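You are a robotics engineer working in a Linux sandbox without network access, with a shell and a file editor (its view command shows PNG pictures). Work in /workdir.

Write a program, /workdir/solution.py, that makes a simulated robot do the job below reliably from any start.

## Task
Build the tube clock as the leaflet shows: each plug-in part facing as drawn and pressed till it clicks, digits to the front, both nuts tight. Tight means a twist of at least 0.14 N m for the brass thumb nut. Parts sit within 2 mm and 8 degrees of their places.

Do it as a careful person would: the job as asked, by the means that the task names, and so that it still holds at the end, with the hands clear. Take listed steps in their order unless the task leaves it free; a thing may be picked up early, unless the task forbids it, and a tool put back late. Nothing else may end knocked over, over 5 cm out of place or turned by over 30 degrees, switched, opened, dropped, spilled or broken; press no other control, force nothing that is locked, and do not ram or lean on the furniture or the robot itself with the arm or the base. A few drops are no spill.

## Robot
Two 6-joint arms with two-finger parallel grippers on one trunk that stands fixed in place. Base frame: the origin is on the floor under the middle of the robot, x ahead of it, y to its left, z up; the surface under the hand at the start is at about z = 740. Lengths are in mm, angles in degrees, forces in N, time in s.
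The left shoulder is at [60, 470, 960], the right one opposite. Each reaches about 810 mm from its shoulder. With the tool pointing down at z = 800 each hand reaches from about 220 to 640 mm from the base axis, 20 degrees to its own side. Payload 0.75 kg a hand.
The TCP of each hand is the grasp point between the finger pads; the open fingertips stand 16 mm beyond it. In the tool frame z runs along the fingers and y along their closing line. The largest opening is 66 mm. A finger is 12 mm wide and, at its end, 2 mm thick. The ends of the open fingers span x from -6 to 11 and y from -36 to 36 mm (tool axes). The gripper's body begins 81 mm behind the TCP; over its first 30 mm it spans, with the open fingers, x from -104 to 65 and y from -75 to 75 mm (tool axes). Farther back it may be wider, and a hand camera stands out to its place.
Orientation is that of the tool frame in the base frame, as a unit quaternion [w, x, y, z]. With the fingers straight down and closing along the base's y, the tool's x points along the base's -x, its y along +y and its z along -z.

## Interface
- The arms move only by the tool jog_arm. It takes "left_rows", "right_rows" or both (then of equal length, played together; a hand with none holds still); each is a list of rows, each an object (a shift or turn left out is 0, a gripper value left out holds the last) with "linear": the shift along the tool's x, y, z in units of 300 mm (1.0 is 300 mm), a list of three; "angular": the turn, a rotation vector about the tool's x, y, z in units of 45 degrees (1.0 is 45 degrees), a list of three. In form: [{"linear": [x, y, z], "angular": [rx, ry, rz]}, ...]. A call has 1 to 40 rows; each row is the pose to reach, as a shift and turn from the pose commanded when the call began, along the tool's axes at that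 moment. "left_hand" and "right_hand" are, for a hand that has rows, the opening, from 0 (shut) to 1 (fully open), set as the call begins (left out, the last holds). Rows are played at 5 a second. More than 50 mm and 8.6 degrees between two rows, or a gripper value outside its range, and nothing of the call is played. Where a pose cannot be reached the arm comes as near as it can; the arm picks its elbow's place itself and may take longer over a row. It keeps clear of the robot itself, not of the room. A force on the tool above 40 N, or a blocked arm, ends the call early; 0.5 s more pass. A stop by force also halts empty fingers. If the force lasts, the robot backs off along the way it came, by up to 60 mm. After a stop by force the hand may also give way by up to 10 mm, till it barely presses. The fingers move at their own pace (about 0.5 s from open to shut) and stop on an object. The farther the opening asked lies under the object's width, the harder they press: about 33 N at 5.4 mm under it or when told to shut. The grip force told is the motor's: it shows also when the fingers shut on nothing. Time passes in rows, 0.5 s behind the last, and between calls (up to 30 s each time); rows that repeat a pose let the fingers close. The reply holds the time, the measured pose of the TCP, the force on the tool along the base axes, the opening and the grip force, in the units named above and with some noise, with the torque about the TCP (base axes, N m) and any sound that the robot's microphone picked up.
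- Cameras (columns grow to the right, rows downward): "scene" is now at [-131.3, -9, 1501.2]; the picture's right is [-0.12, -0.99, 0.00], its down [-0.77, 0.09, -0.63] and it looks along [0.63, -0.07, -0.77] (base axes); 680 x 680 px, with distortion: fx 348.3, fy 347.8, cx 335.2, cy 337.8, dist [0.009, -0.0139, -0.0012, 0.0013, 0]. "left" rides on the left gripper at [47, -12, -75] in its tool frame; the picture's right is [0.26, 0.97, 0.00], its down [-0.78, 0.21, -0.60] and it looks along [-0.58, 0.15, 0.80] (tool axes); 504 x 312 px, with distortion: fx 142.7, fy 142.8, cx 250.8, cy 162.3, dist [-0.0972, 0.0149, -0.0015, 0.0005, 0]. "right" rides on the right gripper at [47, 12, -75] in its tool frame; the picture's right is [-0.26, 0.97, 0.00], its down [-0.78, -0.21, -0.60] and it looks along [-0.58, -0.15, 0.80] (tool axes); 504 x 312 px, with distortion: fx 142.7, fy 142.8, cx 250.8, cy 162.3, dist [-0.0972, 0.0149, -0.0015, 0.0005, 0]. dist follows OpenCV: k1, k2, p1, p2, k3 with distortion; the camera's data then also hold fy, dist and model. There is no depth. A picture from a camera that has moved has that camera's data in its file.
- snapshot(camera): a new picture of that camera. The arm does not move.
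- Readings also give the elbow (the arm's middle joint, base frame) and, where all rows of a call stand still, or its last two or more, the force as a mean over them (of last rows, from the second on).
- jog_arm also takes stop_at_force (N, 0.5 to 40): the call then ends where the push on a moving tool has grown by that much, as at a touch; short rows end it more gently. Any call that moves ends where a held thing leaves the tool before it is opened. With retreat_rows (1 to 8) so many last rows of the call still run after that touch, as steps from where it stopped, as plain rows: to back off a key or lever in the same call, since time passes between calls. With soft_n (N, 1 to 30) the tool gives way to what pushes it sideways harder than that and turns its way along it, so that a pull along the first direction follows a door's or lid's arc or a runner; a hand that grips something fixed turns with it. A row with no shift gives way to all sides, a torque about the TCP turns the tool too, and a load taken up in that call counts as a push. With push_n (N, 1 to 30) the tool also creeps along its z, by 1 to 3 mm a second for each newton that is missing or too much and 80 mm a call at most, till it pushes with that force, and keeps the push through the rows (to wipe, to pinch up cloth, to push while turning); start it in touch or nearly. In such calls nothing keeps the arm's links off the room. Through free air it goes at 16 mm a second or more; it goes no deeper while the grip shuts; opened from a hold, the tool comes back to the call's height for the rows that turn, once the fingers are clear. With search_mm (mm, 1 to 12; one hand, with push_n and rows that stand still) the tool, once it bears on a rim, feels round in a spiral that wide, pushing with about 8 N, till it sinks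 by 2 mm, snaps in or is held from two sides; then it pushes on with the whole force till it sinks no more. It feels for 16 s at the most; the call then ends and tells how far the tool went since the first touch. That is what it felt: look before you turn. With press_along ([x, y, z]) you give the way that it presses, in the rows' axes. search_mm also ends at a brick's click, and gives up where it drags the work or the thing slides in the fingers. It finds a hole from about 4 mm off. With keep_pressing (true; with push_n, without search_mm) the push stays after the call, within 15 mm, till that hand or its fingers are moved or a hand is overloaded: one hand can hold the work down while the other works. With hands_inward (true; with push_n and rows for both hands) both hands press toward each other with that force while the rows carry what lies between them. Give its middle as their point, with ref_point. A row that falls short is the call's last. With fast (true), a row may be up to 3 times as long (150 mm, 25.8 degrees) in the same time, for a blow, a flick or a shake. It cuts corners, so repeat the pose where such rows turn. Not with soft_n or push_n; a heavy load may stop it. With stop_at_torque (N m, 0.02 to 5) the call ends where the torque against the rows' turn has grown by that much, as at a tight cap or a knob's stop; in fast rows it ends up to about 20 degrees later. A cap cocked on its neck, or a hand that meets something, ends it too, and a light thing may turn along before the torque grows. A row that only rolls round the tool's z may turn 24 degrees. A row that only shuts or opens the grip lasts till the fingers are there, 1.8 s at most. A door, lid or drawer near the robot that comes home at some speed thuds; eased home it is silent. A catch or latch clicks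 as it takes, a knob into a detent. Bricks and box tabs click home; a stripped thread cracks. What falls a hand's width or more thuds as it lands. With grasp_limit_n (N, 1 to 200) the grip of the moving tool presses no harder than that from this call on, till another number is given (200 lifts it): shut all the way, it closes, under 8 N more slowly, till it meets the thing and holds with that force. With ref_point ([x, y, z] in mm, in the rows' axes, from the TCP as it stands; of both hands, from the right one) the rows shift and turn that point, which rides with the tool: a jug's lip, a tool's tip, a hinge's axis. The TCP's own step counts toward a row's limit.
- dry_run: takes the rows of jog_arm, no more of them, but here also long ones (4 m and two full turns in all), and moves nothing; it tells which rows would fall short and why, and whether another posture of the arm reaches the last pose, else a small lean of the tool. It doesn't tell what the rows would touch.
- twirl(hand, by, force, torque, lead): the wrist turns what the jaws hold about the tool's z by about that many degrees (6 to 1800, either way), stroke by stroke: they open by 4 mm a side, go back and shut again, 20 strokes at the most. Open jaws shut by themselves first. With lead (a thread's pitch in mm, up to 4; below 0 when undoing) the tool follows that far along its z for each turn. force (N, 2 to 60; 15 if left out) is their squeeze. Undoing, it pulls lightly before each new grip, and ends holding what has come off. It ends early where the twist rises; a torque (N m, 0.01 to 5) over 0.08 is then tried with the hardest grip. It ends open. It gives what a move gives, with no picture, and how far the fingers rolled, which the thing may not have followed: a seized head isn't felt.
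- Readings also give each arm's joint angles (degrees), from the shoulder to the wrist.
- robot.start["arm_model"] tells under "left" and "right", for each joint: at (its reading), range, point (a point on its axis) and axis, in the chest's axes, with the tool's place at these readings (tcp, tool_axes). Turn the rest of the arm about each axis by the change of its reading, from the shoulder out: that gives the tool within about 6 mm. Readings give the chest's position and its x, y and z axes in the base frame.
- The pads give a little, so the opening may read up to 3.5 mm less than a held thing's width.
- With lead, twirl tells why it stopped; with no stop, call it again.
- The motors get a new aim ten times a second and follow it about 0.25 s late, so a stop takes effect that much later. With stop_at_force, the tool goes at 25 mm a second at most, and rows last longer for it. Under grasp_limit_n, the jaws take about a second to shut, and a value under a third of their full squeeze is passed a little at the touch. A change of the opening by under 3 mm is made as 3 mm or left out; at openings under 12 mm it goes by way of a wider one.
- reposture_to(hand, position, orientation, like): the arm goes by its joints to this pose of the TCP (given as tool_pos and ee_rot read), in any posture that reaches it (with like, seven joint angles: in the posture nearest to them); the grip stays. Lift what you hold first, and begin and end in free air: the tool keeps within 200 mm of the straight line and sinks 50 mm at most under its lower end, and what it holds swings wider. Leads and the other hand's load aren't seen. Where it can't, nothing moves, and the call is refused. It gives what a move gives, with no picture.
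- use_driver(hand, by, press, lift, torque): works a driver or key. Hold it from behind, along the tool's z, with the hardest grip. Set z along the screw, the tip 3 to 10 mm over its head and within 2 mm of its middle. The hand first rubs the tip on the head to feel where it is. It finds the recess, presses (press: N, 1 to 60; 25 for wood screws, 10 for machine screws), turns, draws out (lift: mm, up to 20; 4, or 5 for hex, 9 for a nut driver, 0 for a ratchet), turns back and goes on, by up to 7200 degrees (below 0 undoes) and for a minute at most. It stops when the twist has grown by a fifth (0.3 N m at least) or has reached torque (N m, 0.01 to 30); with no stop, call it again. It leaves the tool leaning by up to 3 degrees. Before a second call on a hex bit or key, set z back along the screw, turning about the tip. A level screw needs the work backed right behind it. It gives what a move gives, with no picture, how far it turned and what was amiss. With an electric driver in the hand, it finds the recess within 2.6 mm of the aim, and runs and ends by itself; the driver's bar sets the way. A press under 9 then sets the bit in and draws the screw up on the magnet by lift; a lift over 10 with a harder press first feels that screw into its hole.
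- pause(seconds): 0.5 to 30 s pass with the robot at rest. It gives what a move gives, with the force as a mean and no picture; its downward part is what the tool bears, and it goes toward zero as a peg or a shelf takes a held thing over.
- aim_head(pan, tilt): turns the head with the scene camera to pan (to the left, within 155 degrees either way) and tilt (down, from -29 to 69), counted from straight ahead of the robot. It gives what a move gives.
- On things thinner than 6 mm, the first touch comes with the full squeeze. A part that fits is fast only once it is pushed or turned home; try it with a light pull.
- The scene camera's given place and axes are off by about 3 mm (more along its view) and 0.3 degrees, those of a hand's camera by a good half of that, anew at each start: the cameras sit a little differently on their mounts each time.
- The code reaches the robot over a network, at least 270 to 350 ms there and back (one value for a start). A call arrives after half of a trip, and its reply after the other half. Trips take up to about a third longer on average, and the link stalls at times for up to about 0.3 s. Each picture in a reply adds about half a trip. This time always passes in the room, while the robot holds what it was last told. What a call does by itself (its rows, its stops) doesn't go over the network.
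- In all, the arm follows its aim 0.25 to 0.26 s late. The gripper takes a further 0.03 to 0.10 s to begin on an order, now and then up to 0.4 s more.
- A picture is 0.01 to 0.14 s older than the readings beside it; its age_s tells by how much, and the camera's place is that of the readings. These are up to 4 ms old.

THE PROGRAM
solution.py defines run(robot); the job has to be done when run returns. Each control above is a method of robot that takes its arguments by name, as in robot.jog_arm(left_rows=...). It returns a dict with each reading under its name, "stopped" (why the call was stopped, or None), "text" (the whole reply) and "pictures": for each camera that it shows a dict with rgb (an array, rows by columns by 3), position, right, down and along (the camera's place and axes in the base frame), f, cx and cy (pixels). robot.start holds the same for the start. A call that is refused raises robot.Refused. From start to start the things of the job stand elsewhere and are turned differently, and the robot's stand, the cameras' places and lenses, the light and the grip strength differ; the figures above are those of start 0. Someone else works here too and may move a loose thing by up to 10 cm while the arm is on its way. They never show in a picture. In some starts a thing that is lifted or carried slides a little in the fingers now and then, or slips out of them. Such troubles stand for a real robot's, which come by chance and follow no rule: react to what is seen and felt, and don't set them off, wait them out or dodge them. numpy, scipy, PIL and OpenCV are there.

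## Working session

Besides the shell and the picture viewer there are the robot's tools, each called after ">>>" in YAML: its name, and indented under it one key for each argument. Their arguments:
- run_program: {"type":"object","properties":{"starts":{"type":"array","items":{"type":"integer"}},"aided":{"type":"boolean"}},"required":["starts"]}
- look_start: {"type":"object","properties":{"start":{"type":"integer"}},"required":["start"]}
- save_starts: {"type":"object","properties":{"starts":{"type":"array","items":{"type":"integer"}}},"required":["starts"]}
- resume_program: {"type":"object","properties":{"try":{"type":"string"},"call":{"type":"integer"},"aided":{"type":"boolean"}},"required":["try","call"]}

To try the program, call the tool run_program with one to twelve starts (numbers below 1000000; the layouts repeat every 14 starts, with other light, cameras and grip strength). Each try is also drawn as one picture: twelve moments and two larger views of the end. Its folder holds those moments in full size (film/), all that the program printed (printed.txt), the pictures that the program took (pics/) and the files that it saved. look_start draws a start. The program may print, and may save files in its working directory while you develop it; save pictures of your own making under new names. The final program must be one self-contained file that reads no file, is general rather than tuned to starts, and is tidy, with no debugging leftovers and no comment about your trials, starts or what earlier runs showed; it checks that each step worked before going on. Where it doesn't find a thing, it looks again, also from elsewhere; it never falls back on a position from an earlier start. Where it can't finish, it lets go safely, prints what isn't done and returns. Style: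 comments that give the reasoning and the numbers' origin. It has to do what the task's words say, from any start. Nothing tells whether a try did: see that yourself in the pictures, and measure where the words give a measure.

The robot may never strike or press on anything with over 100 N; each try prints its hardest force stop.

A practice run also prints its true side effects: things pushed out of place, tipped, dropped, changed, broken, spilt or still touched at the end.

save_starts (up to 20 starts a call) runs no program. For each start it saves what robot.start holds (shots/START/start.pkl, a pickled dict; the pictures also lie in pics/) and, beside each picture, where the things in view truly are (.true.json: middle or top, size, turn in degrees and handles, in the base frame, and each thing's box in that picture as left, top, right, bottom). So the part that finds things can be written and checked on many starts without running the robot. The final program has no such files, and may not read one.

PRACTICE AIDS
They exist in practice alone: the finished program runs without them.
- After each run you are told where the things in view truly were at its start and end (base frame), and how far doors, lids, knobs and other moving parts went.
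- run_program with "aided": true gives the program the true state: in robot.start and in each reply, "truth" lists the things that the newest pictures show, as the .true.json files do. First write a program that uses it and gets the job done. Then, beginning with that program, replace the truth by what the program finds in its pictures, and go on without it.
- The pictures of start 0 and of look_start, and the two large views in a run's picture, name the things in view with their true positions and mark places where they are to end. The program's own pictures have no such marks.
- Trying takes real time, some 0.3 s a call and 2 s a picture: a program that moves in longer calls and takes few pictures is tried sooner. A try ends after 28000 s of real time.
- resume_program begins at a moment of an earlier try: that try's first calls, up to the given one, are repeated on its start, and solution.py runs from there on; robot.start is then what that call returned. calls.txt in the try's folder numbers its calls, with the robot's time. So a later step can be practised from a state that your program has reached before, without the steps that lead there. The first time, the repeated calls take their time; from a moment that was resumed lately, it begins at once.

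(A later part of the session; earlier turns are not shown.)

```bash
cd /workdir && cat src/85_steps.py
```

```text
# ----------------------------------------------------------------------------
# The job.
# ----------------------------------------------------------------------------


class Job(Handling):
    def prepare(self):
        """Calibrates the arms and brings the base to where both can work on it."""
        bench = self.bench
        self.survey()
        first = min(self.arms, key=lambda arm: apart(bench.base, pose(arm.shoulder)))
        self.learn_arms((first, VIEWS))
        self.place_base()
        self.survey()
        self.learn_arms((first, VIEWS[3:6]), (self.other(first), VIEWS))

    def place_base(self):
        bench = self.bench

        def in_the_way(place):
            return [thing for thing in bench.loose
                    if room_around(carry(thing.frame, thing.cloud()), [(place, (110, 35, 50))]) < 18]

        def cost(place):
            off = gap(place, level(*WORK_PLACE[:2], TABLE, WORK_PLACE[2]))
            return 0.2 * abs(off[0]) + 0.15 * abs(off[1]) + 0.2 * abs(off[5]) + 12 * len(in_the_way(place))

        x, y, yaw = WORK_PLACE
        place = min((level(x + dx, y + dy, TABLE, yaw + turned) for dx in range(0, 61, 15) for dy in range(-40, 61, 20)
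                     for turned in (0, -10, 10)), key=cost)
        for thing in in_the_way(place):
            self.shift(thing, place)
        taken = self.take(Thing(KINDS["base"], upright(bench.base, TABLE)), [(0, place)])
        if taken is None:
            raise Trouble("the base is out of reach")
        self.see_held(taken[0], taken[0].look())
        self.set_down(*taken)

    def fetch(self, name):
        """Takes up a part of this kind.  Gives the arm and the part's pose on the base."""
        bench = self.bench
        things = bench.of_kind(name)
        if not things:
            bench.decoys.clear()
            raise Trouble(f"no {name} is in sight")
        # The near row of tubes goes first, as it hides the far one.
        thing = min(things, key=lambda thing: thing.frame[0, 3])
        for _ in range(3):
            if name == "tube":
                self.face_tube(thing)
            base = upright(bench.base, TABLE)
            taken = self.take(thing, [(self.seat_cost(name, seat), base @ seat @ level(0, 0, 0, yaw))
                                      for seat in bench.wanted(name) for yaw in (ALL_ROUND if thing.kind.round else [0])])
            if taken is not None:
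                return taken[0], inv(base) @ taken[1]
            self.shift(thing, base)
        raise Trouble(f"no grip for the {name}")

    def seat_cost(self, name, seat):
        """A tube's seat beside another tube suits few grips, so it is filled as soon as one does."""
        beside = any(thing.kind.name == "tube" and apart(thing.frame, seat) < 30 for thing in self.bench.mounted)
        return 4.0 if name == "tube" and not beside else 0.0

    def face_tube(self, tube):
        """Measures which way a tube faces, from its stripe and its digit.  Views from the front tell it best."""
        bench, shots = self.bench, []
        arm = min(self.arms, key=lambda arm: apart(tube.frame, pose(arm.shoulder)))
        arm.grip(WIDEST)
        for aside in (0, 18, -18):
            heading = yaw_of(tube.frame) + 90 + aside if shots else 0
            for turned, distance in ((turned, distance) for turned in (0, -15, 15, -30, 30) for distance in range(130, 200, 8)):
                axes = pointing(heading + turned, 30)
                sight = np.array([-0.3, -np.sign(arm.mount[1, 3]) * 0.08, 0.95]) * distance
                tool = pose(carry(tube.frame, 25 * Z) - axes @ (sight + arm.mount[:3, 3]), axes)
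                if arm.leeway(tool) > 2 and room_around(carry(tool, hand_points(WIDEST)), bench.boxes()) > 10:
                    break
            else:
                continue
            self.go(arm, tool)
            shot = arm.look()
            self.see_rack(shot)
            shot = self.only_tube(shot, tube)
            if not shots:
                tube.frame = max((fit(shot, TUBE, tube.frame @ level(0, 0, 0, yaw), (1, 1, *ON_TABLE, 8), (0.5,), rounds=2, judged=0.5)
                                  for yaw in range(0, 360, 15)), key=score_of).frame
            match = fit(shot, TUBE, tube.frame, (1, 1, *ON_TABLE, 15), (1, 0, 0))
            if match.score < 0.5:
                raise Trouble("a tube is not where it was")
            shots.append((yaw_of(match.frame), 1 / np.linalg.inv(match.sure)[5, 5]))
            yaws, weights = np.array(shots).T
            tube.frame = level(*match.frame[:2, 3], tube.frame[2, 3], yaws[0] + np.average(wrap(yaws - yaws[0]), weights=weights))
        if not shots:
            raise Trouble("no view of a tube")

    def see_rack(self, shot):
        """Measures the rack in a hand's picture; its tubes go with it."""
        bench = self.bench
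        model = bench.stock()
        match = fit(shot, model, slide(shot, model, bench.rack, 10, 1.5)[1], (6, 6, 2, 0.4, 0.4, 3), (2, 1, 0))
        if match.score < 0.5:
            raise Trouble("the rack is not where it was")
        bench.move_rack(upright(match.frame, match.frame[2, 3]))

    def relative(self, arm, seat):
        """How far the held part is from its seat, along the base's axes."""
        return gap(inv(self.bench.base) @ arm.tool @ arm.hold, seat)

    def over_seat(self, arm, seat, height):
        """The tool's pose that has the held part's foot at that height over its seat."""
        return self.bench.base @ pose((*seat[:2, 3], height), seat) @ inv(arm.hold)

    def see_both(self, arm):
        shot = arm.look()
        self.see_held(arm, shot)
        self.see_base(arm, shot)

    def line_up(self, arm, seat, height):
        """Brings the held part 3 mm above a height over its seat, seeing it and the base in the same pictures."""
        if norm(self.relative(arm, seat)[:2]) > 10:
            self.go(arm, self.over_seat(arm, seat, height + 25))
        else:
            arm.ease()
            arm.move(shifted(arm.tool, Z * (height + 10 - seat[2, 3] - self.relative(arm, seat)[2])), pace=4, free=False)
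        for above in (8, 3):
            self.check_hold(arm)
            self.see_both(arm)
            arm.move(self.over_seat(arm, seat, height + above), pace=6)
        arm.settle(self.over_seat(arm, seat, height + 3), 0.5, 4)
        self.check_hold(arm)

    def push_home(self, arm, at, forces):
        """Presses harder and harder till the click."""
        for force in forces:
            if "snap" in self.link.heard:
                break
            arm.press(-Z * force, at)
        return "snap" in self.link.heard

    def foot(self, arm):
        """How high the held part is over the table; the plate's height is taken at the stud that holds it up most."""
        holes = [(side * STUD_X, STUD_Y, 0) for side in (1, -1)] if arm.held.kind.large else [(0, 0, 0)]
        return carry(inv(self.bench.base) @ arm.tool @ arm.hold, holes)[:, 2].max()

    def land(self, arm, seat, mouth, play, depth):
        """Lets the held part down on to an opening at that height.  Gives how far below it the part got.

        The joints stick and slip by a millimetre, so the hand tries poses in the air till one of them is right.
        """
        points = [(side * STUD_X, STUD_Y, 0) for side in (1, -1)] if arm.held.kind.large else [(0, 0, 0)]
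        for tries in range(14):
            above = self.foot(arm) - mouth
            landing = inv(self.bench.base) @ arm.tool_at(arm.dipped(arm.joints, above)) @ arm.hold
            miss = np.linalg.norm((carry(landing, points) - carry(seat, points))[:, :2], axis=1).max()
            if miss < play * (1 + 0.08 * tries) and 1.2 < above < 6:
                break
            goal = arm.solve(self.over_seat(arm, seat, mouth))
            arm.follow([arm.dipped(goal, -above if 2 < above < 5 else -3.5)], free=above > 1.2)
        self.info = (tries, miss, above)
        arm.dip(self.foot(arm) - mouth + depth)
        arm.pushed = True
        return mouth - self.foot(arm)

    def enter(self, arm, seat, mouth, feeling=False):
        """Takes the held part into an opening at that height.  Tells whether it went in.

        An order to go on down slides a part that stands on the rim outward by 0.4 of the way, so the step is short.
        """
        kind = arm.held.kind
        self.line_up(arm, seat, mouth)
        arm.move(self.over_seat(arm, seat, mouth - (2.5 if kind.name in PLUGS else 4)), pace=2, free=False)
        arm.pushed = True
        if kind.name in PLUGS:
            # The sockets have 0.5 mm of play and rub.  More than 5 N would tip a part that stands on the rim.
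            arm.press(-5 * Z, (3, 0, 13))
        if kind.large:
            self.see_both(arm)
        self.check_hold(arm)
        before = self.foot(arm)
        if feeling or (before > mouth - 1.7 and not kind.large):
            arm.play([arm.order] * 3, push_n=4, search_mm=3.5, press_along=(arm.tool[:3, :3].T @ -Z).tolist())
            self.check_hold(arm)
            sunk = before - self.foot(arm)
            arm.ease()
            self.see_both(arm)
            if sunk > 1.7:
                return True
        return self.foot(arm) < mouth - 1.7

    def plug_in(self, arm, seat):
        """Sets a module or a tube into its socket and presses it till it clicks."""
        kind = arm.held.kind
        self.link.heard = ""
        for attempt in range(4):
            inside = self.enter(arm, seat, RIM if kind.name in PLUGS else PLATE_SEAT + 3, attempt % 2)
            if not inside and norm(self.relative(arm, seat)[:2]) > 1.2 and "snap" not in self.link.heard:
                continue
            if kind.name == "tube":
                arm.move(self.over_seat(arm, seat, RIM - 1), pace=4, free=False)
            if not self.push_home(arm, (3, 0, 13), (9, 16)):
                # On a rim, a harder push would only tip the part in the fingers.
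                arm.ease()
                self.see_both(arm)
                if norm(self.relative(arm, seat)[:2]) > (1.5 if kind.name in PLUGS else 2.5):
                    continue
                if carry(inv(self.bench.base) @ arm.tool, PAD)[:, 2].min() < RIM + 1:
                    self.let_go(arm)
                    return self.press_on_top(arm, kind, seat)
                if not self.push_home(arm, (3, 0, 13), (21, 27)):
                    continue
            return self.let_go(arm)
        raise Trouble(f"the {kind.name} does not click home")

    def press_on_top(self, arm, kind, seat):
        """Presses on a module that the fingers could not follow into its socket."""
        arm.grip(0)
        self.see_base(arm, arm.look())
        axes = (inv(self.bench.base) @ arm.tool)[:3, :3]
        tool = self.bench.base @ seat @ Grip((0, 0), axes, kind.size[-1], kind.size[-1] + 3, 0, 0, 0).tool
        arm.move(shifted(tool, 8 * Z), pace=10)
        arm.settle(shifted(tool, 6 * Z), 0.8, 3)
        arm.move(shifted(tool, -2 * Z), pace=3, free=False)
        clicked = self.push_home(arm, (4, 0, 17), (8, 15, 21, 28))
        arm.ease()
        arm.move(arm.tool @ pose(-40 * Z), pace=8, free=False)
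        if not clicked:
            raise Trouble(f"the {kind.name} does not click home")

    def slip_on(self, arm, seat):
        """Lets a sleeve, the plate or a nut down over the studs."""
        kind = arm.held.kind
        rest = NUT_LOOSE if kind.name == "nut" else seat[2, 3]
        for attempt in range(4):
            if self.enter(arm, seat, STUD, attempt > 1):
                arm.move(self.over_seat(arm, seat, rest - 1), pace=4, free=False)
                self.check_hold(arm)
                self.see_both(arm)
                if self.foot(arm) < max(rest + 2.2, STUD - 6) and norm(self.relative(arm, seat)[:2]) < 3:
                    return self.let_go(arm, 16)
        raise Trouble(f"the {kind.name} does not go over its stud")

    def see_mounted(self, arm, thing):
        """Measures a part on the base.  Gives the fit's score and the part's pose there."""
        shot, kind = arm.look(), thing.kind
        self.see_base(arm, shot)
        shot = Shot(shot.image, shot.lens, inv(self.bench.base) @ shot.camera, shot.hidden)
        match = fit(shot, kind.solids, thing.frame, (2, 2, 2, 1, 1, 0.01 if kind.round else 4), (1.5, 0.7, 0))
        return match.score, match.frame

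    def mount(self, name):
        arm, seat = self.fetch(name)
        thing = arm.held
        if name in PLUGS or name == "tube":
            self.plug_in(arm, seat)
        else:
            self.slip_on(arm, seat)
        thing.frame = pose((*seat[:2, 3], NUT_LOOSE if name == "nut" else seat[2, 3]))
        self.bench.mounted.append(thing)
        self.see_mounted(arm, thing)
        print(f"{name}: in place")

    def nut_arm(self, nut):
        return min(self.arms, key=lambda arm: apart(self.bench.base @ nut.frame, pose(arm.shoulder)))

    def grip_nut(self, nut, spin, aside=0.0):
        """Grips a nut from straight above at a spin of the wrist, so many mm off the wrist's axis."""
        arm = self.nut_arm(nut)

        def tool():
            at = carry(self.bench.base, nut.frame[:3, 3])
            return pose(at + 19 * Z, pointing(arm.outward(at) - spin)) @ pose(-aside * X) @ pose((*arm.bend[:2, 3], 0))

        if norm(gap(arm.tool, tool())[:3]) > 20:
            arm.grip(34)
            self.go(arm, shifted(tool(), 22 * Z))
        else:
            arm.move(shifted(tool(), 4 * Z))
        self.see_base(arm, arm.look())
        arm.move(tool(), pace=4, free=False)
        arm.settle(tool(), 0.8, 2)
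        arm.grip(0)
        if abs(arm.opening - 19.5) > 2.5:
            raise Trouble("the nut is not between the fingers")
        return arm

    def run_down(self, nut):
        """Turns a nut down by strokes of the wrist till it meets the plate.  A stroke fills one call's 40 rows."""
        for _ in range(12):
            arm = self.grip_nut(nut, -150)
            stroke = [arm.joints + angle * np.eye(6)[5] for angle in np.arange(1, 40) * 7.7]
            nut.snug = bool(arm.follow(stroke, hold=0, free=False, stop_at_torque=0.06)["stopped"])
            arm.ease()
            arm.grip(34)
            # The thread's pitch is 0.75 mm.
            nut.frame[2, 3] = max(nut.frame[2, 3] - 0.75 * (arm.joints[5] - stroke[0][5]) / 360, NUT_SEAT)
            if nut.snug:
                return arm.move(arm.tool @ pose(-40 * Z), pace=8)
        raise Trouble("the nut does not come down")

    def tighten(self, nut, far_nut):
        """Tightens a nut while the other hand holds the base by the other one; the base alone turns at 0.16 N m."""
        bench = self.bench
        helper, arm = self.nut_arm(far_nut), self.nut_arm(nut)
        heading = heading_of((bench.base @ nut.frame - bench.base @ far_nut.frame)[:3, 3])
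        grip = Grip((0, 0), pointing(heading, 35), 2.5, 13, 21, 14, 0)
        helper.grip(grip.opening)
        self.go(helper, pose((bench.base @ far_nut.frame)[:3, 3]) @ grip.tool @ pose(-25 * Z))
        self.see_base(helper, helper.look())
        tool = pose((bench.base @ far_nut.frame)[:3, 3]) @ grip.tool
        helper.move(tool, pace=4, free=False)
        helper.settle(tool, 0.8, 2)
        helper.grip(0)
        helper.held, helper.hold = far_nut, inv(grip.tool)
        # The hand's short side, the camera's, faces the other hand as far as the wrist's range allows.
        self.grip_nut(nut, np.clip(wrap(arm.outward((bench.base @ nut.frame)[:3, 3]) - heading) - 40, -165, 85), 1.5)
        twists = []
        while len(twists) < 16 and sum(twists[-2:]) < 2 * 0.25:
            arm.play([arm.order + 5 * np.eye(6)[5]] * 4)
            twists.append(arm.torque[2])
        self.let_go(arm, 14)
        self.let_go(helper, 14)
        reached = np.convolve(twists, (0.5, 0.5)).max()
        nut.snug, nut.tight = reached > 0.11, reached > 0.19
        if not nut.tight:
            raise Trouble("the nut slips in the fingers" if nut.snug else "the nut is not down yet")
        nut.frame[2, 3] = NUT_SEAT
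        print(f"nut: tight at {reached:.2f} N m")

    def build(self):
        if len(self.ready()) < 2:
            self.prepare()
        for name, _ in STEPS:
            while self.bench.wanted(name):
                self.mount(name)
                # A nut is run down at once, as it lies loose on its stud.
                for nut in self.nuts(snug=False):
                    self.run_down(nut)
            if name == "nut":
                for nut in self.nuts(snug=False):
                    self.run_down(nut)
                nuts = self.nuts(snug=True)
                for nut, far_nut in (nuts, nuts[::-1]):
                    if not nut.tight:
                        self.tighten(nut, far_nut)
        self.survey()

    def nuts(self, snug):
        return [thing for thing in self.bench.mounted if thing.kind.name == "nut" and thing.snug == snug]
```

```bash
cd /workdir && cat dev/g.py dev/x.py dev/build.sh dev/common.py dev/show.py
```

```text
# ---- dev harness
import pickle, os, sys, types, atexit, traceback, glob, copyreg
np.set_printoptions(suppress=True,precision=1,linewidth=200)
_out=open('out.txt','w'); _T0=time.process_time()
def _f(x):
    if isinstance(x,(float,np.floating)): return round(float(x),2)
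    if isinstance(x,np.ndarray): return '['+' '.join(f'{v:.1f}' for v in x.ravel())+']'
    return x
def say(*a): print(*map(_f,a),file=_out,flush=True)
GRIPF={}; SHOTS=[]; MOVES=[]; TRUTH={}; NCALL=[0]; JOB=[None]
NAMES={'base':'clock base','plate':'gold cover plate','rack':'tube rack','chip':'controller chip','red module':'red power module','blue module':'blue timer module','buzzer':'round buzzer','sleeve':'black sleeve','nut':'brass thumb nut','tube':'digit tube'}
_call=Link.call
def _logged(self,name,**kw):
    r=_call(self,name,**kw); NCALL[0]+=1
    if r.get('truth'): TRUTH['last']=r['truth']['things'] if isinstance(r['truth'],dict) else r['truth']
    GRIPF.update({s:r[s+'_grip_force'] for s in ('left','right') if s+'_grip_force' in r})
    if r.get('heard'): say('   HEARD',r['heard'],NCALL[0])
    extra=[l for l in r['text'].split('\n') if l.split(':')[0] not in r and 'joints allow' not in l and l.strip()]
    if name!='snapshot' and (extra or r['stopped'] or 'push_n' in kw): say('   call',NCALL[0],str(r['stopped'])[:90],str(extra)[:200] if extra else '',*[r[k] for k in r if 'since the first' in k])
    if name=='snapshot' and kw['camera']=='scene': SHOTS.append(dict(tag='scene',side='scene',picture={k:v for k,v in r['pictures']['scene'].items() if k!='rgb'},call=NCALL[0],truth=TRUTH.get('last')))
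    return r
Link.call=_logged
_look=Arm.look
def _look2(self):
    s=_look(self)
    SHOTS.append(dict(tag=sys._getframe(1).f_code.co_name,side=self.side,camera=s.camera,joints=self.joints.copy(),opening=self.opening,mount=self.mount.copy(),blur=self.lens.blur,call=NCALL[0],truth=TRUTH.get('last'),held=self.held and (self.held.kind.name,self.hold.copy()),base=JOB[0].bench.base))
    return s
Arm.look=_look2
_learn=Arm.learn
def _learn2(self,short,way,travel):
    MOVES.append((self.side,NCALL[0],self.joints.copy(),short.copy(),way.copy(),travel,self.sag.copy(),self.slack.copy(),self.opening,self.held and self.held.kind.name)); _learn(self,short,way,travel)
Arm.learn=_learn2
LAST={}
_fit=fit
def fit(*a,**k):
    m=_fit(*a,**k); LAST['m']=m; return m
def vs(name,F):
    c=[t for t in TRUTH.get('last') or [] if t['name']==NAMES[name]]
    if not c: return ''
    h=KINDS[name].size[-1] if name!='base' else 49; mid=carry(F,(0,0,h/2)); t=min(c,key=lambda t:norm(mid-t['centre']))
    d=mid-t['centre']; d[2]=mid[2]-sum(t['foot_top_z'])/2
    return f"err {_f(d)}"+('' if KINDS[name].round else f" {wrap(yaw_of(F)-t['yaw'],180 if name=='rack' else 360):.1f}")+(f" tilt {t['tilt']}" if t.get('tilt') else '')
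def hook(cls,name,after=None,before=None):
    f=getattr(cls,name)
    def g(*a,**k):
        c=before(*a,**k) if before else None
        r=f(*a,**k)
        if after: after(r,c,*a,**k)
        return r
    setattr(cls,name,g)
def n_(): return f"#{len(SHOTS)-1}"
hook(Handling,'see_base',lambda r,c,j,arm,shot: VERB and say('   base',n_(),LAST['m'].score,LAST['m'].shown,'moved',gap(j.bench.base,c)[[0,1,2,5]],vs('base',j.bench.base)),lambda j,arm,shot:j.bench.base)
hook(Handling,'see_loose',lambda r,c,j,arm,t,s: say('   loose',n_(),t.kind.name,LAST['m'].score,LAST['m'].shown,'moved',gap(t.frame,c)[[0,1,5]],vs(t.kind.name,t.frame)),lambda j,arm,t,s:t.frame)
hook(Handling,'see_held',lambda r,c,j,arm,shot: say('   held',n_(),r,'moved',gap(arm.hold,c),vs(arm.held.kind.name,arm.tool@arm.hold)),lambda j,arm,shot:arm.hold)
hook(Handling,'survey',lambda r,c,j: say('survey',n_(),'base',vs('base',j.bench.base),'|'.join(t.kind.name[:4]+' '+(vs(t.kind.name,t.frame) or _f(t.frame[:2,3])) for t in j.bench.loose if t.kind.name!='tube'),'rack',j.bench.rack is not None and vs('rack',j.bench.rack)))
hook(Handling,'take',lambda r,c,j,t,*a,**k: r and say('  took',t.kind.name,'open',r[0].opening,'grip',GRIPF[r[0].side],'hold',r[0].hold[:3,3],'call',NCALL[0]))
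hook(Job,'line_up',lambda r,c,j,arm,seat,h: say('  lined',j.relative(arm,seat)+Z.tolist().__add__([0,0,0])*np.array(seat[2,3]-h)))
hook(Job,'face_tube',lambda r,c,j,t: say('  face',n_(),LAST['m'].score,vs('tube',t.frame)))
hook(Arm,'press',lambda r,c,arm,F,*a,**k: say('   press',-F[2],'F',arm.force,'moved',gap(arm.tool,c)[:3],arm.held and 'z %.1f'%((inv(JOB[0].bench.base)@arm.tool@arm.hold)[2,3])),lambda arm,*a,**k:arm.tool)
_play=Arm.play
def _play2(self,*a,**k):
    r=_play(self,*a,**k)
    if sys._getframe(1).f_code.co_name=='tighten': say('   T',self.torque[2],'spin',self.joints[5],'lag',self.order[5]-self.joints[5],'F',self.force,'other T',JOB[0].other(self).torque[2],JOB[0].other(self).force)
    return r
Arm.play=_play2
hook(Job,'see_rack',lambda r,c,j,shot: say('   rack',n_(),LAST['m'].score,LAST['m'].shown,vs('rack',j.bench.rack),'z',j.bench.rack[2,3]-740))
hook(Handling,'learn_arm',lambda r,c,j,arm,v: say('learn',arm.side,len(arm.views),'blur',arm.lens.blur,'mount',arm.mount[:3,3]-arm.told_mount[:3,3],'off',arm.offsets,'stand',arm.stand,vs('base',j.bench.base)))
hook(Job,'see_mounted',lambda r,c,j,arm,t: say('  mounted',n_(),t.kind.name,r[0],gap(r[1],t.frame),'true',vs(t.kind.name,j.bench.base@t.frame)))
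hook(Job,'enter',lambda r,c,j,arm,seat,mouth,*a: say('  enter',r,'foot',j.foot(arm)-mouth,j.relative(arm,seat)[[0,1,3,4,5]],vs(arm.held.kind.name,arm.tool@arm.hold)))
hook(Handling,'feel_table',lambda r,c,j,arm,t,g: say('   table',arm.side,t.frame[2,3]-c[2,3],'F',arm.force,'miss',gap(arm.tool,t.frame@g.tool)[:3],vs(t.kind.name,t.frame)),lambda j,arm,t,g:t.frame)
hook(Handling,'see_gripped',lambda r,c,j,arm: say('   gripped',n_(),LAST['m'].score,'moved',gap(arm.hold,c),'tip',carry(inv(arm.hold),PAD)[:,2].min(),vs(arm.held.kind.name,arm.tool@arm.hold)),lambda j,arm:arm.hold)
hook(Job,'grip_nut',lambda r,c,j,*a: say('  nut open',r.opening,[(t['foot_top_z'][0],t['yaw']) for t in TRUTH.get('last') or [] if 'nut' in t['name']]))
_recover=recover
def recover(job):
    say('== recover call',NCALL[0],'last shot',n_(),'last score',LAST['m'].score); say(*[l.strip()[19:] for l in EXC[-1].split('\n') if 'File' in l and not l.endswith('in g')][-5:]); save(job); _recover(job)
EXC=['']
def _ti(self,*a): Exception.__init__(self,*a); EXC.append(''.join(traceback.format_stack()[:-1]))
Trouble.__init__=_ti
hook(Job,'prepare',None,lambda j:save(j))
_plan=plan
def plan(arms,thing,*a,**k):
    r=_plan(arms,thing,*a,**k)
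    say('  plan',thing.kind.name,thing.frame[:2,3],yaw_of(thing.frame),*(['none'] if r is None else [r[0].side,'lean %.0f roll %.0f'%tuple(-np.degrees(np.arcsin(r[1].tool[2,:2]))),'w',r[1].width,'to',r[2][:2,3],'leeway',r[0].leeway(thing.frame@r[1].tool),r[0].leeway(r[2]@r[1].tool)])); return r
_print=print
def print(*a,**k):
    _print(*a,**k)
    if 'file' not in k: _print('>>',*a,'call',NCALL[0],'cpu',round(time.process_time()-_T0),file=_out,flush=True)
VERB=True
def dump(): pickle.dump(SHOTS,open('log.pkl','wb')); pickle.dump(MOVES,open('moves.pkl','wb'))
class _P(pickle.Pickler):
    def persistent_id(self,o):
        if isinstance(o,Kind): return ('kind',o.name)
        if isinstance(o,Lens): return ('lens',[k for k,v in self.lenses.items() if v is o][0],o.blur)
        if o is self.robot: return ('robot',)
def save(job):
    dump()
    with open(f'state{NCALL[0]}.pkl','wb') as f:
        p=_P(f); p.robot=job.link.robot; p.lenses={a.side:a.lens for a in job.arms}|{'scene':job.bench.lens}; p.dump(job)
    if not os.path.exists('lenses.pkl'): pickle.dump({k:dict(rgb=np.zeros((v.height,v.width),bool),f=v.focus[0],fy=v.focus[1],cx=v.middle[0],cy=v.middle[1],dist=v.dist) for k,v in p.lenses.items()},open('lenses.pkl','wb'))
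def restore(robot,run,call):
    d=glob.glob(f'/workdir/runs/{run}*/state{call}.pkl')[0]; L=pickle.load(open(os.path.dirname(d)+'/lenses.pkl','rb'))
    class U(pickle.Unpickler):
        def persistent_load(self,i):
            if i[0]=='kind': return KINDS[i[1]]
            if i[0]=='robot': return robot
            l=Lens(L[i[1]]); l.blur=i[2]; return l
    NCALL[0]=call; return U(open(d,'rb')).load()
hook(Job,'mount',None,lambda j,name:(say('==',name,'call',NCALL[0]),save(j)))
hook(Job,'tighten',None,lambda j,*a:(say('== tighten call',NCALL[0]),save(j)))
hook(Job,'place_base',None,lambda j,*a:(say('== place_base call',NCALL[0]),save(j)))
_m=types.ModuleType('sol'); sys.modules['sol']=_m
for _k,_v in list(globals().items()):
    if isinstance(_v,type) and _v.__module__==__name__: _v.__module__='sol'; setattr(_m,_k,_v)
def run(robot):
    job=JOB[0]=restore(robot,*RESUME) if RESUME else Job(robot)
    try: main(job)
    except Exception: say(*[l for l in traceback.format_exc().split('\n') if 'File' in l and not l.endswith('in g')][-5:],traceback.format_exc().split('\n')[-2]); _print('FAILED')
    finally: dump()
RESUME=None
def main(job): finish(job)
RESUME=None; VERB=False
def main(job):
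    job.prepare(); rng=np.random.default_rng(0)
    for name in PLUGS:
        arm,seat=job.fetch(name); thing=arm.held
        job.line_up(arm,seat,21)
        for i,(dx,dy) in enumerate([(0,2.5),(0,0),(0,0),(0,-2.5),(0,0),(.7,0),(-.7,0),(0,.7),(0,-.7),(0,0)]):
            aim=shifted(seat,(dx,dy,0))
            d=job.land(arm,aim,21,0.4 if abs(dy)<2 else 1,3.0); r=job.relative(arm,seat); d2=0
            if abs(dy)<2: arm.press(-4*Z,(3,0,13)); d2=21-job.foot(arm)
            say('LAND',name,(dx,dy),job.info[0],'depth',d,d2,r[[0,1]],job.relative(arm,seat)[[0,1,3,4,5]],'tip',carry(inv(job.bench.base)@arm.tool,PAD)[:,2].min())
            if i in (0,1,9):
                arm.ease(); job.see_both(arm); say('   seen',job.relative(arm,seat)[[0,1,3,4,5]],job.foot(arm),[(t['foot_top_z'][0]-740,t.get('tilt')) for t in TRUTH['last'] if t['name']==NAMES[name]])
            if i==9: break
            arm.ease()
            arm.follow([arm.dipped(arm.joints,-4-max(d,d2))],free=False)
        job.link.heard=''; job.let_go(arm); thing.frame=seat; say(job.see_mounted(arm,thing)[0])
        try: job.press_on_top(arm,thing.kind,seat)
        except Trouble: say('NO CLICK')
        job.bench.mounted.append(thing); job.see_mounted(arm,thing)
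#!/bin/bash
cd /workdir; cat src/[0-9]*.py "$@" > solution.py
import sys; sys.path.insert(0,'/workdir/dev')
from view import *
import glob,json,os
from scipy.spatial.transform import Rotation
for _f in sorted(glob.glob('/workdir/src/[0-9]*.py')): exec(compile(open(_f).read(),_f,'exec'))
np.set_printoptions(suppress=True,precision=2,linewidth=200)
def q2R(q): return Rotation.from_quat([q[1],q[2],q[3],q[0]]).as_matrix()
def campose(p):
    u,_,v=np.linalg.svd(np.stack([p['right'],p['down'],p['along']],1)); return pose(p['position'],u@v)
def start(i): return pickle.load(open(f'/workdir/shots/{i}/start.pkl','rb'))
_S3=start(3); LENS={s:Lens(_S3['pictures'][s]) for s in ('left','right')}
def shot_of(d,lens=None):
    lens=lens or LENS[d['side']]
    return Shot(d['rgb'],lens,d['camera'],finger_mask(lens,d['mount'],d['opening']))
def crop(sh,p,r,size=240):
    c=sh.pixels(np.array(p,float)); k=size/(2*r*143/norm(np.array(p)-sh.camera[:3,3]))
    return cv2.warpAffine(sh.image,np.array([[k,0,size/2-k*c[0]],[0,k,size/2-k*c[1]]]),(size,size),flags=cv2.INTER_CUBIC)

def lenses(run):
    d=glob.glob(f'/workdir/runs/{run}*')[0]; L=pickle.load(open(d+'/lenses.pkl','rb')); out={}
    for k,v in L.items():
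        if 'rgb' in v: out[k]=Lens(v)
        else: out[k]=Lens.__new__(Lens); out[k].__dict__.update(v)
    return out
def shots(run):
    S=load(run); L=lenses(run)
    for d in S:
        if d['side']!='scene':
            L[d['side']].blur=d['blur']; d['lens']=L[d['side']]
    return S
def shot_of(d,lens=None):
    lens=lens or d.get('lens') or LENS[d['side']]
    return Shot(d['rgb'],lens,d['camera'],finger_mask(lens,d['mount'],d['opening']))

def state(run,call):
    d=glob.glob(f'/workdir/runs/{run}*')[0]; L=lenses(run); G=globals()
    class U(pickle.Unpickler):
        def find_class(self,m,n): return G[n] if m=='sol' else super().find_class(m,n)
        def persistent_load(self,i):
            if i[0]=='kind': return KINDS[i[1]]
            if i[0]=='robot': return None
            L[i[1]].blur=i[2]; return L[i[1]]
    return U(open(f'{d}/state{call}.pkl','rb')).load()
def states(run): return sorted(int(f.split('state')[-1][:-4]) for f in glob.glob(f'/workdir/runs/{run}*/state*.pkl'))
NAMES={'base':'clock base','plate':'gold cover plate','rack':'tube rack','chip':'controller chip','red module':'red power module','blue module':'blue timer module','buzzer':'round buzzer','sleeve':'black sleeve','nut':'brass thumb nut','tube':'digit tube'}
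def true(d,name): return [t for t in d['truth'] or [] if t['name']==NAMES[name]]
def trio(m,k=3): return [up(m.image,k),up(m.drawn,k),up(128+3*m.error,k)]
from common import *
# usage: show.py run cols scale idx...   (crop round the fingertips; scale<=1.5 shows whole pictures)
S=load(sys.argv[1]); cols=int(sys.argv[2]); k=float(sys.argv[3]); idx=[int(i) for i in sys.argv[4:]] or [i for i in range(len(S)) if S[i]['side']!='scene']
ims=[]
for i in idx:
    d=S[i]
    if d['side']=='scene' or k<=1.5: ims.append(up(d['rgb'],k)); continue
    c=LENS[d['side']].pixels(carry(inv(d['mount']),np.array([4.,0,18])))
    w,h=170,130; x0,y0=int(c[0]-w/2),int(c[1]-h*.55)
    ims.append(up(d['rgb'][y0:y0+h,x0:x0+w],k))
sheet(ims,cols,'/workdir/v/a.png',[f"{i} {S[i]['tag']}" for i in idx])
```

View /workdir/start0/pics/000_scene.png

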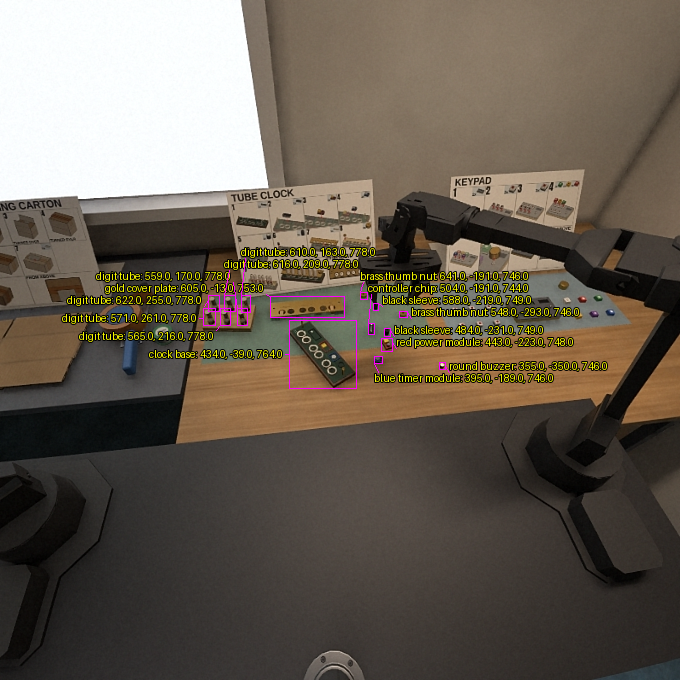

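```bash
cd /workdir && ls runs | tail -25 && ls runs/033_start8 | head -50 && cat runs/033_start8/out.txt | cut -c1-170 | head -150
```

```text
028_start0
029_start0
030_start0
031_start0
032_start1
032_start2
032_start3
032_start4
032_start5
032_start6
033_start1
033_start2
033_start3
033_start5
033_start6
033_start7
033_start8
033_start9
034_start7
035_start7
036_start3
037_start3
038_start9
039_start3
039_start7
calls.txt
film
film.png
lenses.pkl
log.pkl
moves.pkl
out.txt
pics
printed.txt
solution.py
state0.pkl
state133.pkl
state18.pkl
state189.pkl
state246.pkl
state295.pkl
state326.pkl
state381.pkl
state424.pkl
state540.pkl
state67.pkl
state670.pkl
state708.pkl
state717.pkl
state753.pkl
state791.pkl
state831.pkl
state872.pkl
state913.pkl
state950.pkl
state989.pkl
survey #0 base err [8.6 2.8 0.0] 0.8 plat err [12.9 3.3 0.0] 0.9|slee err [11.7 -1.7 0.0]|slee err [11.8 1.8 0.0]|chip err [10.9 -3.0 0.0] -10.0|nut err [13.5 -2.6 -0.0]|
learn left 7 blur 0.55 mount [1.8 -1.8 0.1] off [0.5 0.1 -0.2 -0.8 -2.4 2.8] stand [-0.3 0.5 0.0] err [9.1 1.7 0.0] 0.6
== place_base call 18
  plan base [388.1 68.7] 136.6 left lean -0 roll -0 w 19 to [300.0 -20.0] leeway 21.53 12.09
   base #8 0.93 0.9 moved [-0.2 0.2 -0.1 -0.1] err [8.8 1.9 -0.1] 0.5
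   loose #8 base 0.93 0.9 moved [-0.2 0.2 -0.1] err [8.9 1.9 0.0] 0.5
   base #9 0.89 0.88 moved [-0.1 0.2 0.3 -0.0] err [8.7 2.1 0.1] 0.5
   loose #9 base 0.89 0.88 moved [-0.1 0.2 -0.0] err [8.8 2.1 0.0] 0.5
   gripped #10 0.85 moved [-0.3 -0.2 -0.1 -0.1 -0.0 -0.4] tip 19.82 err [8.7 1.1 -0.5] -0.1
  took base open 17.2 grip 26.8 hold [3.8 -14.2 36.9] call 33
   held #11 0.87 moved [-0.0 0.1 -0.4 -0.3 -0.7 -0.0] err [9.1 0.8 0.0] -0.3 tilt 1
survey #12 base err [8.8 -0.0 0.0] 0.1 plat err [13.6 2.2 0.0] 0.9|slee err [12.3 -2.7 0.0]|slee err [12.4 0.7 0.0]|chip err [11.5 -4.1 0.0] -10.0|nut err [14.1 -3.7 -0.0
learn left 10 blur 0.55 mount [1.8 -1.8 0.0] off [0.4 0.2 -0.2 -0.8 -2.4 2.8] stand [-0.3 0.2 0.0] err [9.2 1.0 0.0] 0.1
learn right 7 blur 0.55 mount [1.8 -0.4 0.0] off [-0.5 -0.3 0.2 -0.2 0.5 2.4] stand [2.3 1.3 0.0] err [6.7 -0.3 0.0] -0.2
== chip call 67
  plan chip [520.4 -181.3] -108.0 right lean -0 roll -0 w 16 to [315.9 33.7] leeway 15.07 11.76
   loose #23 chip 0.79 0.99 moved [-4.4 1.7 9.6] err [5.0 -2.6 0.0] -0.4
   loose #24 chip 0.71 1.0 moved [-0.0 0.0 0.5] err [5.0 -2.6 0.0] 0.1
   table right 0.41 F [-2.9 -0.4 6.0] miss [-0.1 1.1 -3.0] err [4.9 -2.7 0.4] 0.1
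   gripped #25 0.79 moved [-1.7 -0.3 -0.0 -0.0 -0.0 0.2] tip 2.3 err [4.8 -1.5 0.1] -0.0 tilt 1
  took chip open 14.4 grip 27.0 hold [1.4 -0.3 19.3] call 83
   held #26 0.88 moved [0.0 0.0 0.0 0.0 0.0 0.0] err [6.7 -0.1 -2.2] -0.8
   base #26 0.89 0.81 moved [0.1 -0.2 0.0 -0.1] err [6.7 -0.4 0.0] -0.3
   held #27 0.87 moved [0.0 0.0 0.0 0.0 0.0 0.0] err [6.6 0.3 -2.2] -0.1 tilt 1
   base #27 0.87 0.79 moved [-0.1 -0.3 -0.0 -0.0] err [6.7 -0.7 0.0] -0.3
  lined [-0.3 0.9 3.5 0.0 0.1 -0.1]
   press 5.0 F [-2.1 -5.0 4.8] moved [0.2 -0.0 -0.4] z 18.7
  enter True foot -3.28 [-1.1 1.4 0.2 0.2 -0.1] err [4.3 0.3 -2.2] -0.3
   press 9.0 F [0.6 2.2 13.0] moved [0.1 0.0 -0.6] z 18.1
   press 16.0 F [1.0 2.6 20.3] moved [-0.0 0.0 -0.8] z 17.3
   held #28 0.83 moved [0.0 0.0 0.0 0.0 0.0 0.0] err [6.7 0.2 -2.7] -0.3 tilt 3
   base #28 0.84 0.78 moved [0.1 0.4 -0.0 -0.0] err [6.7 -0.3 -0.0] -0.3
   held #29 0.89 moved [0.0 0.0 0.0 0.0 0.0 0.0] err [6.2 -0.4 -3.4] -0.3 tilt 3
   base #29 0.86 0.79 moved [-0.3 -0.3 -0.1 0.0] err [6.4 -0.6 -0.1] -0.3
   held #30 0.86 moved [0.0 0.0 0.0 0.0 0.0 0.0] err [6.6 0.1 -3.2] -0.4 tilt 2
   base #30 0.86 0.79 moved [0.2 0.2 0.0 -0.0] err [6.6 -0.4 -0.1] -0.3
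  lined [-0.4 0.5 2.9 0.0 0.1 -0.0]
   press 5.0 F [-1.5 -1.2 5.7] moved [0.1 0.3 -0.5] z 17.5
   call 111 None  [2.7, -9.4, -0.3]
   held #31 0.78 moved [0.0 0.0 0.0 0.0 0.0 0.0] err [6.8 -0.5 -3.5] -0.4 tilt 1
   base #31 0.83 0.78 moved [2.7 -10.8 0.1 -1.9] err [6.4 -1.2 -0.0] -0.2
  enter True foot -4.55 [-0.4 0.3 -0.0 0.5 2.8] err [6.8 -0.5 -3.5] -0.4 tilt 1
   press 9.0 F [0.9 7.8 12.0] moved [-2.1 -0.3 -0.1] z 17.3
   press 16.0 F [3.7 12.6 19.7] moved [0.1 -0.3 0.2] z 17.5
   held #32 0.76 moved [0.0 0.0 0.0 0.0 0.0 0.0] err [6.6 0.3 -3.3] -0.5 tilt 1
   base #32 0.84 0.78 moved [-0.2 -1.1 -0.0 0.0] err [6.2 -1.3 -0.1] -0.2
   base #33 0.91 0.85 moved [0.6 -0.8 0.2 -0.3] err [5.8 -1.0 0.1] -0.4
   press 8.0 F [0.4 0.4 10.6] moved [-0.1 -0.3 -0.4] None
   HEARD snap 130
   press 15.0 F [3.7 7.9 18.4] moved [0.4 0.1 -1.0] None
   base #34 0.9 0.89 moved [0.2 -0.2 -0.2 -0.1] err [6.0 -1.2 -0.1] -0.5
  mounted #34 chip 0.65 [0.6 0.0 -0.5 0.2 -0.2 0.2] true err [6.5 -1.0 -0.2] -0.5
>> chip: in place call 133 cpu 95
== red module call 133
  plan red module [662.5 -165.7] -80.0 none
  plan red module [662.5 -165.7] -80.0 right lean 30 roll 0 w 30 to [515.0 -250.0] leeway 3.83 13.51
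   loose #35 red module 0.95 1.0 moved [-5.8 -1.0 2.2] err [7.7 -3.7 0.0] 0.2
   loose #36 red module 0.93 1.0 moved [0.4 -0.6 -0.2] err [8.1 -4.3 0.0] 0.1
   table right 2.09 F [-1.4 0.8 6.3] miss [3.5 2.1 -2.5] err [5.7 -4.5 2.1] 0.1
   gripped #37 0.83 moved [-0.2 -0.1 0.1 -0.2 0.0 -0.3] tip 2.13 err [6.2 -4.2 1.0] 0.4
  took red module open 29.2 grip 26.6 hold [11.2 -0.1 18.8] call 147
  plan red module [518.6 -248.5] -89.81 right lean 5 roll -0 w 18 to [319.3 -33.0] leeway 22.83 26.29
   loose #38 red module 0.97 1.0 moved [-0.7 1.4 -0.3] err [3.9 -2.1 -0.5] -0.1
   loose #39 red module 0.96 1.0 moved [-0.1 0.4 0.1] err [3.8 -1.7 -0.5] -0.1
   table right 0.69 F [-4.0 -2.5 9.4] miss [2.1 -0.3 -3.2] err [3.7 -2.0 0.2] -0.1
   gripped #40 0.94 moved [-0.9 -0.5 0.1 0.0 0.0 0.1] tip 3.53 err [3.9 -1.8 0.3] -0.1
  took red module open 17.2 grip 27.5 hold [2.9 -0.5 21.2] call 170
   held #41 0.94 moved [0.0 0.0 0.0 0.0 0.0 0.0] err [5.7 0.7 -1.4] -0.9
   base #41 0.92 0.78 moved [-0.5 -0.0 0.2 0.2] err [5.5 -1.2 0.1] -0.3
   held #42 0.94 moved [0.0 0.0 0.0 0.0 0.0 0.0] err [6.2 -0.1 -1.8] -0.5
   base #42 0.89 0.77 moved [0.2 0.1 0.1 0.1] err [5.7 -1.1 0.2] -0.3
  lined [0.6 -0.4 2.3 -0.1 -0.1 -0.0]
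   press 5.0 F [0.1 0.4 4.1] moved [-0.0 -0.0 -0.2] z 19.4
  enter True foot -2.56 [0.4 0.2 0.2 0.2 -0.0] err [4.0 0.8 -1.8] -0.3
   press 9.0 F [1.0 1.5 9.5] moved [-1.3 -0.1 -2.5] z 16.9
   HEARD snap 184
   press 16.0 F [0.4 2.2 16.5] moved [0.1 -0.3 -0.9] z 16.0
   base #43 0.92 0.88 moved [0.4 -1.8 -0.1 -0.6] err [6.1 -1.0 0.1] 0.1
  mounted #43 red module 0.94 [0.1 0.1 -0.1 0.2 -0.1 0.6] true err [6.3 -0.8 0.1] -0.9
>> red module: in place call 189 cpu 102
== blue module call 189
  plan blue module [726.4 -242.1] -120.0 none
  plan blue module [726.4 -242.1] -120.0 right lean 45 roll -0 w 18 to [515.0 -250.0] leeway 0.32 16.05
   loose #44 blue module 0.94 1.0 moved [-8.6 1.2 -106.9] err [7.8 -0.9 -0.5] -2.9
  plan blue module [717.8 -240.9] 133.14 right lean 40 roll -0 w 20 to [515.0 -250.0] leeway 1.68 22.71
   loose #45 blue module 0.95 1.0 moved [-0.2 -0.9 1.2] err [7.6 -1.8 -0.5] -1.7
   loose #46 blue module 0.88 1.0 moved [0.6 0.6 0.6] err [8.2 -1.3 -0.5] -1.1
   table right 3.0 F [-3.9 -1.2 7.1] miss [7.3 0.8 -2.5] err [4.3 -4.2 2.5] -1.1
   gripped #47 0.79 moved [-1.7 -0.1 1.3 -0.4 0.0 -0.5] tip 1.27 err [5.5 -2.7 1.0] -0.5
  took blue module open 19.1 grip 27.1 hold [9.0 -0.1 19.5] call 206
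  plan blue module [517.8 -248.9] 179.72 right lean -5 roll -0 w 18 to [317.2 -76.8] leeway 18.8 27.38
   loose #48 blue module 0.81 1.0 moved [2.5 -3.6 0.1] err [4.2 -2.5 -0.5] -0.2
   loose #49 blue module 0.75 1.0 moved [0.4 -0.2 -0.4] err [4.6 -2.7 -0.5] -0.6
   table right 0.65 F [-4.9 -3.3 8.6] miss [1.1 0.0 -3.2] err [4.4 -2.6 0.2] -0.6
   gripped #50 0.71 moved [-0.1 -0.2 -0.0 -0.0 0.0 0.3] tip 3.92 err [4.8 -2.6 0.8] -0.8
  took blue module open 17.2 grip 27.5 hold [2.3 -0.2 21.3] call 229
   held #51 0.82 moved [0.0 0.0 0.0 0.0 0.0 0.0] err [5.3 0.4 -1.2] -0.3 tilt 1
   base #51 0.88 0.69 moved [-0.1 -0.0 0.2 0.0] err [6.1 -1.0 0.2] 0.1
   held #52 0.91 moved [0.0 0.0 0.0 0.0 0.0 0.0] err [5.4 0.3 -1.4] -0.8 tilt 1
   base #52 0.84 0.7 moved [-0.2 -0.1 0.1 -0.0] err [5.8 -1.2 0.3] 0.1
  lined [-0.2 0.0 2.9 0.1 0.1 -0.1]
   press 5.0 F [0.5 1.3 4.4] moved [-0.1 -0.3 -0.2] z 19.5
  enter True foot -2.54 [0.7 -0.2 -0.0 -0.2 0.1] err [3.6 0.4 -1.7] -0.8
   press 9.0 F [-0.4 -0.2 7.7] moved [-1.0 -0.3 -2.4] z 17.1
   HEARD snap 241
   press 16.0 F [2.2 3.4 18.9] moved [0.4 0.3 -1.2] z 15.8
   base #53 0.9 0.8 moved [1.4 -1.9 -0.4 0.2] err [6.2 -1.1 -0.0] 0.3
  mounted #53 blue module 0.91 [0.1 0.3 -0.1 0.3 -0.1 0.2] true err [6.3 -0.9 -0.5] -0.7
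>> blue module: in place call 246 cpu 107
== buzzer call 246
  plan buzzer [496.9 -128.5] 0.0 right lean -0 roll -0 w 12 to [317.0 -108.8] leeway 12.84 33.93
   loose #54 buzzer 0.98 1.0 moved [-6.0 -1.5 0.0] err [5.8 -2.0 0.0]
   loose #55 buzzer 0.99 1.0 moved [0.3 0.1 0.0] err [6.2 -1.9 0.0]
   table right 0.18 F [-6.2 -3.8 3.6] miss [-0.1 -1.1 -4.8] err [6.1 -2.0 0.2]
   gripped #56 0.95 moved [0.2 -0.4 0.0 0.0 0.0 -0.0] tip 4.89 err [5.3 -2.1 0.3] tilt 1
  took buzzer open 10.5 grip 27.2 hold [3.1 -0.4 21.9] call 261
   held #57 0.86 moved [0.0 0.0 0.0 0.0 0.0 0.0] err [4.9 -0.4 -1.0]
   base #57 0.94 0.54 moved [-0.5 0.2 0.4 0.0] err [5.6 -0.9 0.3] 0.3
   held #58 0.93 moved [0.0 0.0 0.0 0.0 0.0 0.0] err [5.2 -0.4 -1.0] tilt 1
   base #58 0.87 0.54 moved [-0.0 0.1 0.2 0.1] err [5.6 -0.9 0.5] 0.4
  lined [0.4 -0.7 2.7 -0.1 -0.1 0.1]
   press 5.0 F [2.3 3.5 8.2] moved [0.7 0.7 -0.0] z 19.1
  enter True foot -2.95 [-0.2 -0.0 -0.0 0.1 0.0] err [3.5 0.6 -1.3] tilt 1
   press 9.0 F [1.2 2.2 13.4] moved [-0.3 -0.5 -0.1] z 19.0
   press 16.0 F [-0.1 0.9 17.7] moved [-0.1 0.1 -0.4] z 18.6
   held #59 0.78 moved [0.0 0.0 0.0 0.0 0.0 0.0] err [6.0 -0.6 -1.1] tilt 2
   base #59 0.81 0.55 moved [-0.0 -0.2 -0.1 -0.1] err [5.6 -1.0 0.4] 0.4
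   held #60 0.9 moved [0.0 0.0 0.0 0.0 0.0 0.0] err [5.3 -0.3 -1.1] tilt 2
   base #60 0.89 0.55 moved [-0.1 0.1 -0.1 0.0] err [5.5 -0.9 0.3] 0.4
   held #61 0.91 moved [0.0 0.0 0.0 0.0 0.0 0.0] err [6.0 -0.4 -1.4] tilt 2
   base #61 0.88 0.55 moved [0.1 0.3 0.1 -0.0] err [5.6 -0.7 0.5] 0.4
  lined [0.3 -0.3 2.4 -0.1 -0.0 0.0]
   press 5.0 F [-1.4 -0.7 4.0] moved [-0.5 -0.9 -0.6] z 18.6
   call 287 None  [-3.8, -1.2, -2.0]
   held #62 0.95 moved [0.0 0.0 0.0 0.0 0.0 0.0] err [6.3 -0.4 -1.9] tilt 1
   base #62 0.77 0.57 moved [-1.0 -2.3 -0.4 -0.7] err [5.6 -1.0 0.0] -0.4
  enter True foot -5.05 [-0.5 -0.2 0.5 0.6 0.5] err [6.3 -0.4 -1.9] tilt 1
   HEARD snap 290
   press 9.0 F [5.5 -0.5 14.1] moved [-2.7 0.8 -1.2] z 15.7
   base #63 0.91 0.82 moved [-11.6 3.3 0.0 -6.4] err [6.0 -0.7 0.1] 0.2
  mounted #63 buzzer 0.98 [0.4 0.0 -0.3 0.1 -0.1 -0.0] true err [5.9 -0.6 0.1]
>> buzzer: in place call 295 cpu 113
== sleeve call 295
  plan sleeve [439.2 -207.0] 0.0 right lean -0 roll -0 w 14 to [277.3 -134.0] leeway 29.57 37.33
   loose #64 sleeve 0.98 1.0 moved [-5.3 1.6 0.0] err [4.9 -1.3 0.0]
   loose #65 sleeve 0.98 1.0 moved [0.1 0.2 0.0] err [5.1 -1.1 0.0]
   table right 0.25 F [-7.0 -4.5 9.4] miss [0.1 0.5 -7.9] err [5.0 -1.2 0.2]
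   gripped #66 0.95 moved [-0.4 -0.2 -0.0 0.0 -0.0 -0.0] tip 7.97 err [4.8 -1.2 0.4]
  took sleeve open 12.5 grip 27.1 hold [4.4 -0.2 25.0] call 310
   held #67 0.89 moved [0.0 0.0 0.0 0.0 0.0 0.0] err [4.8 0.0 -0.5] tilt 1
```

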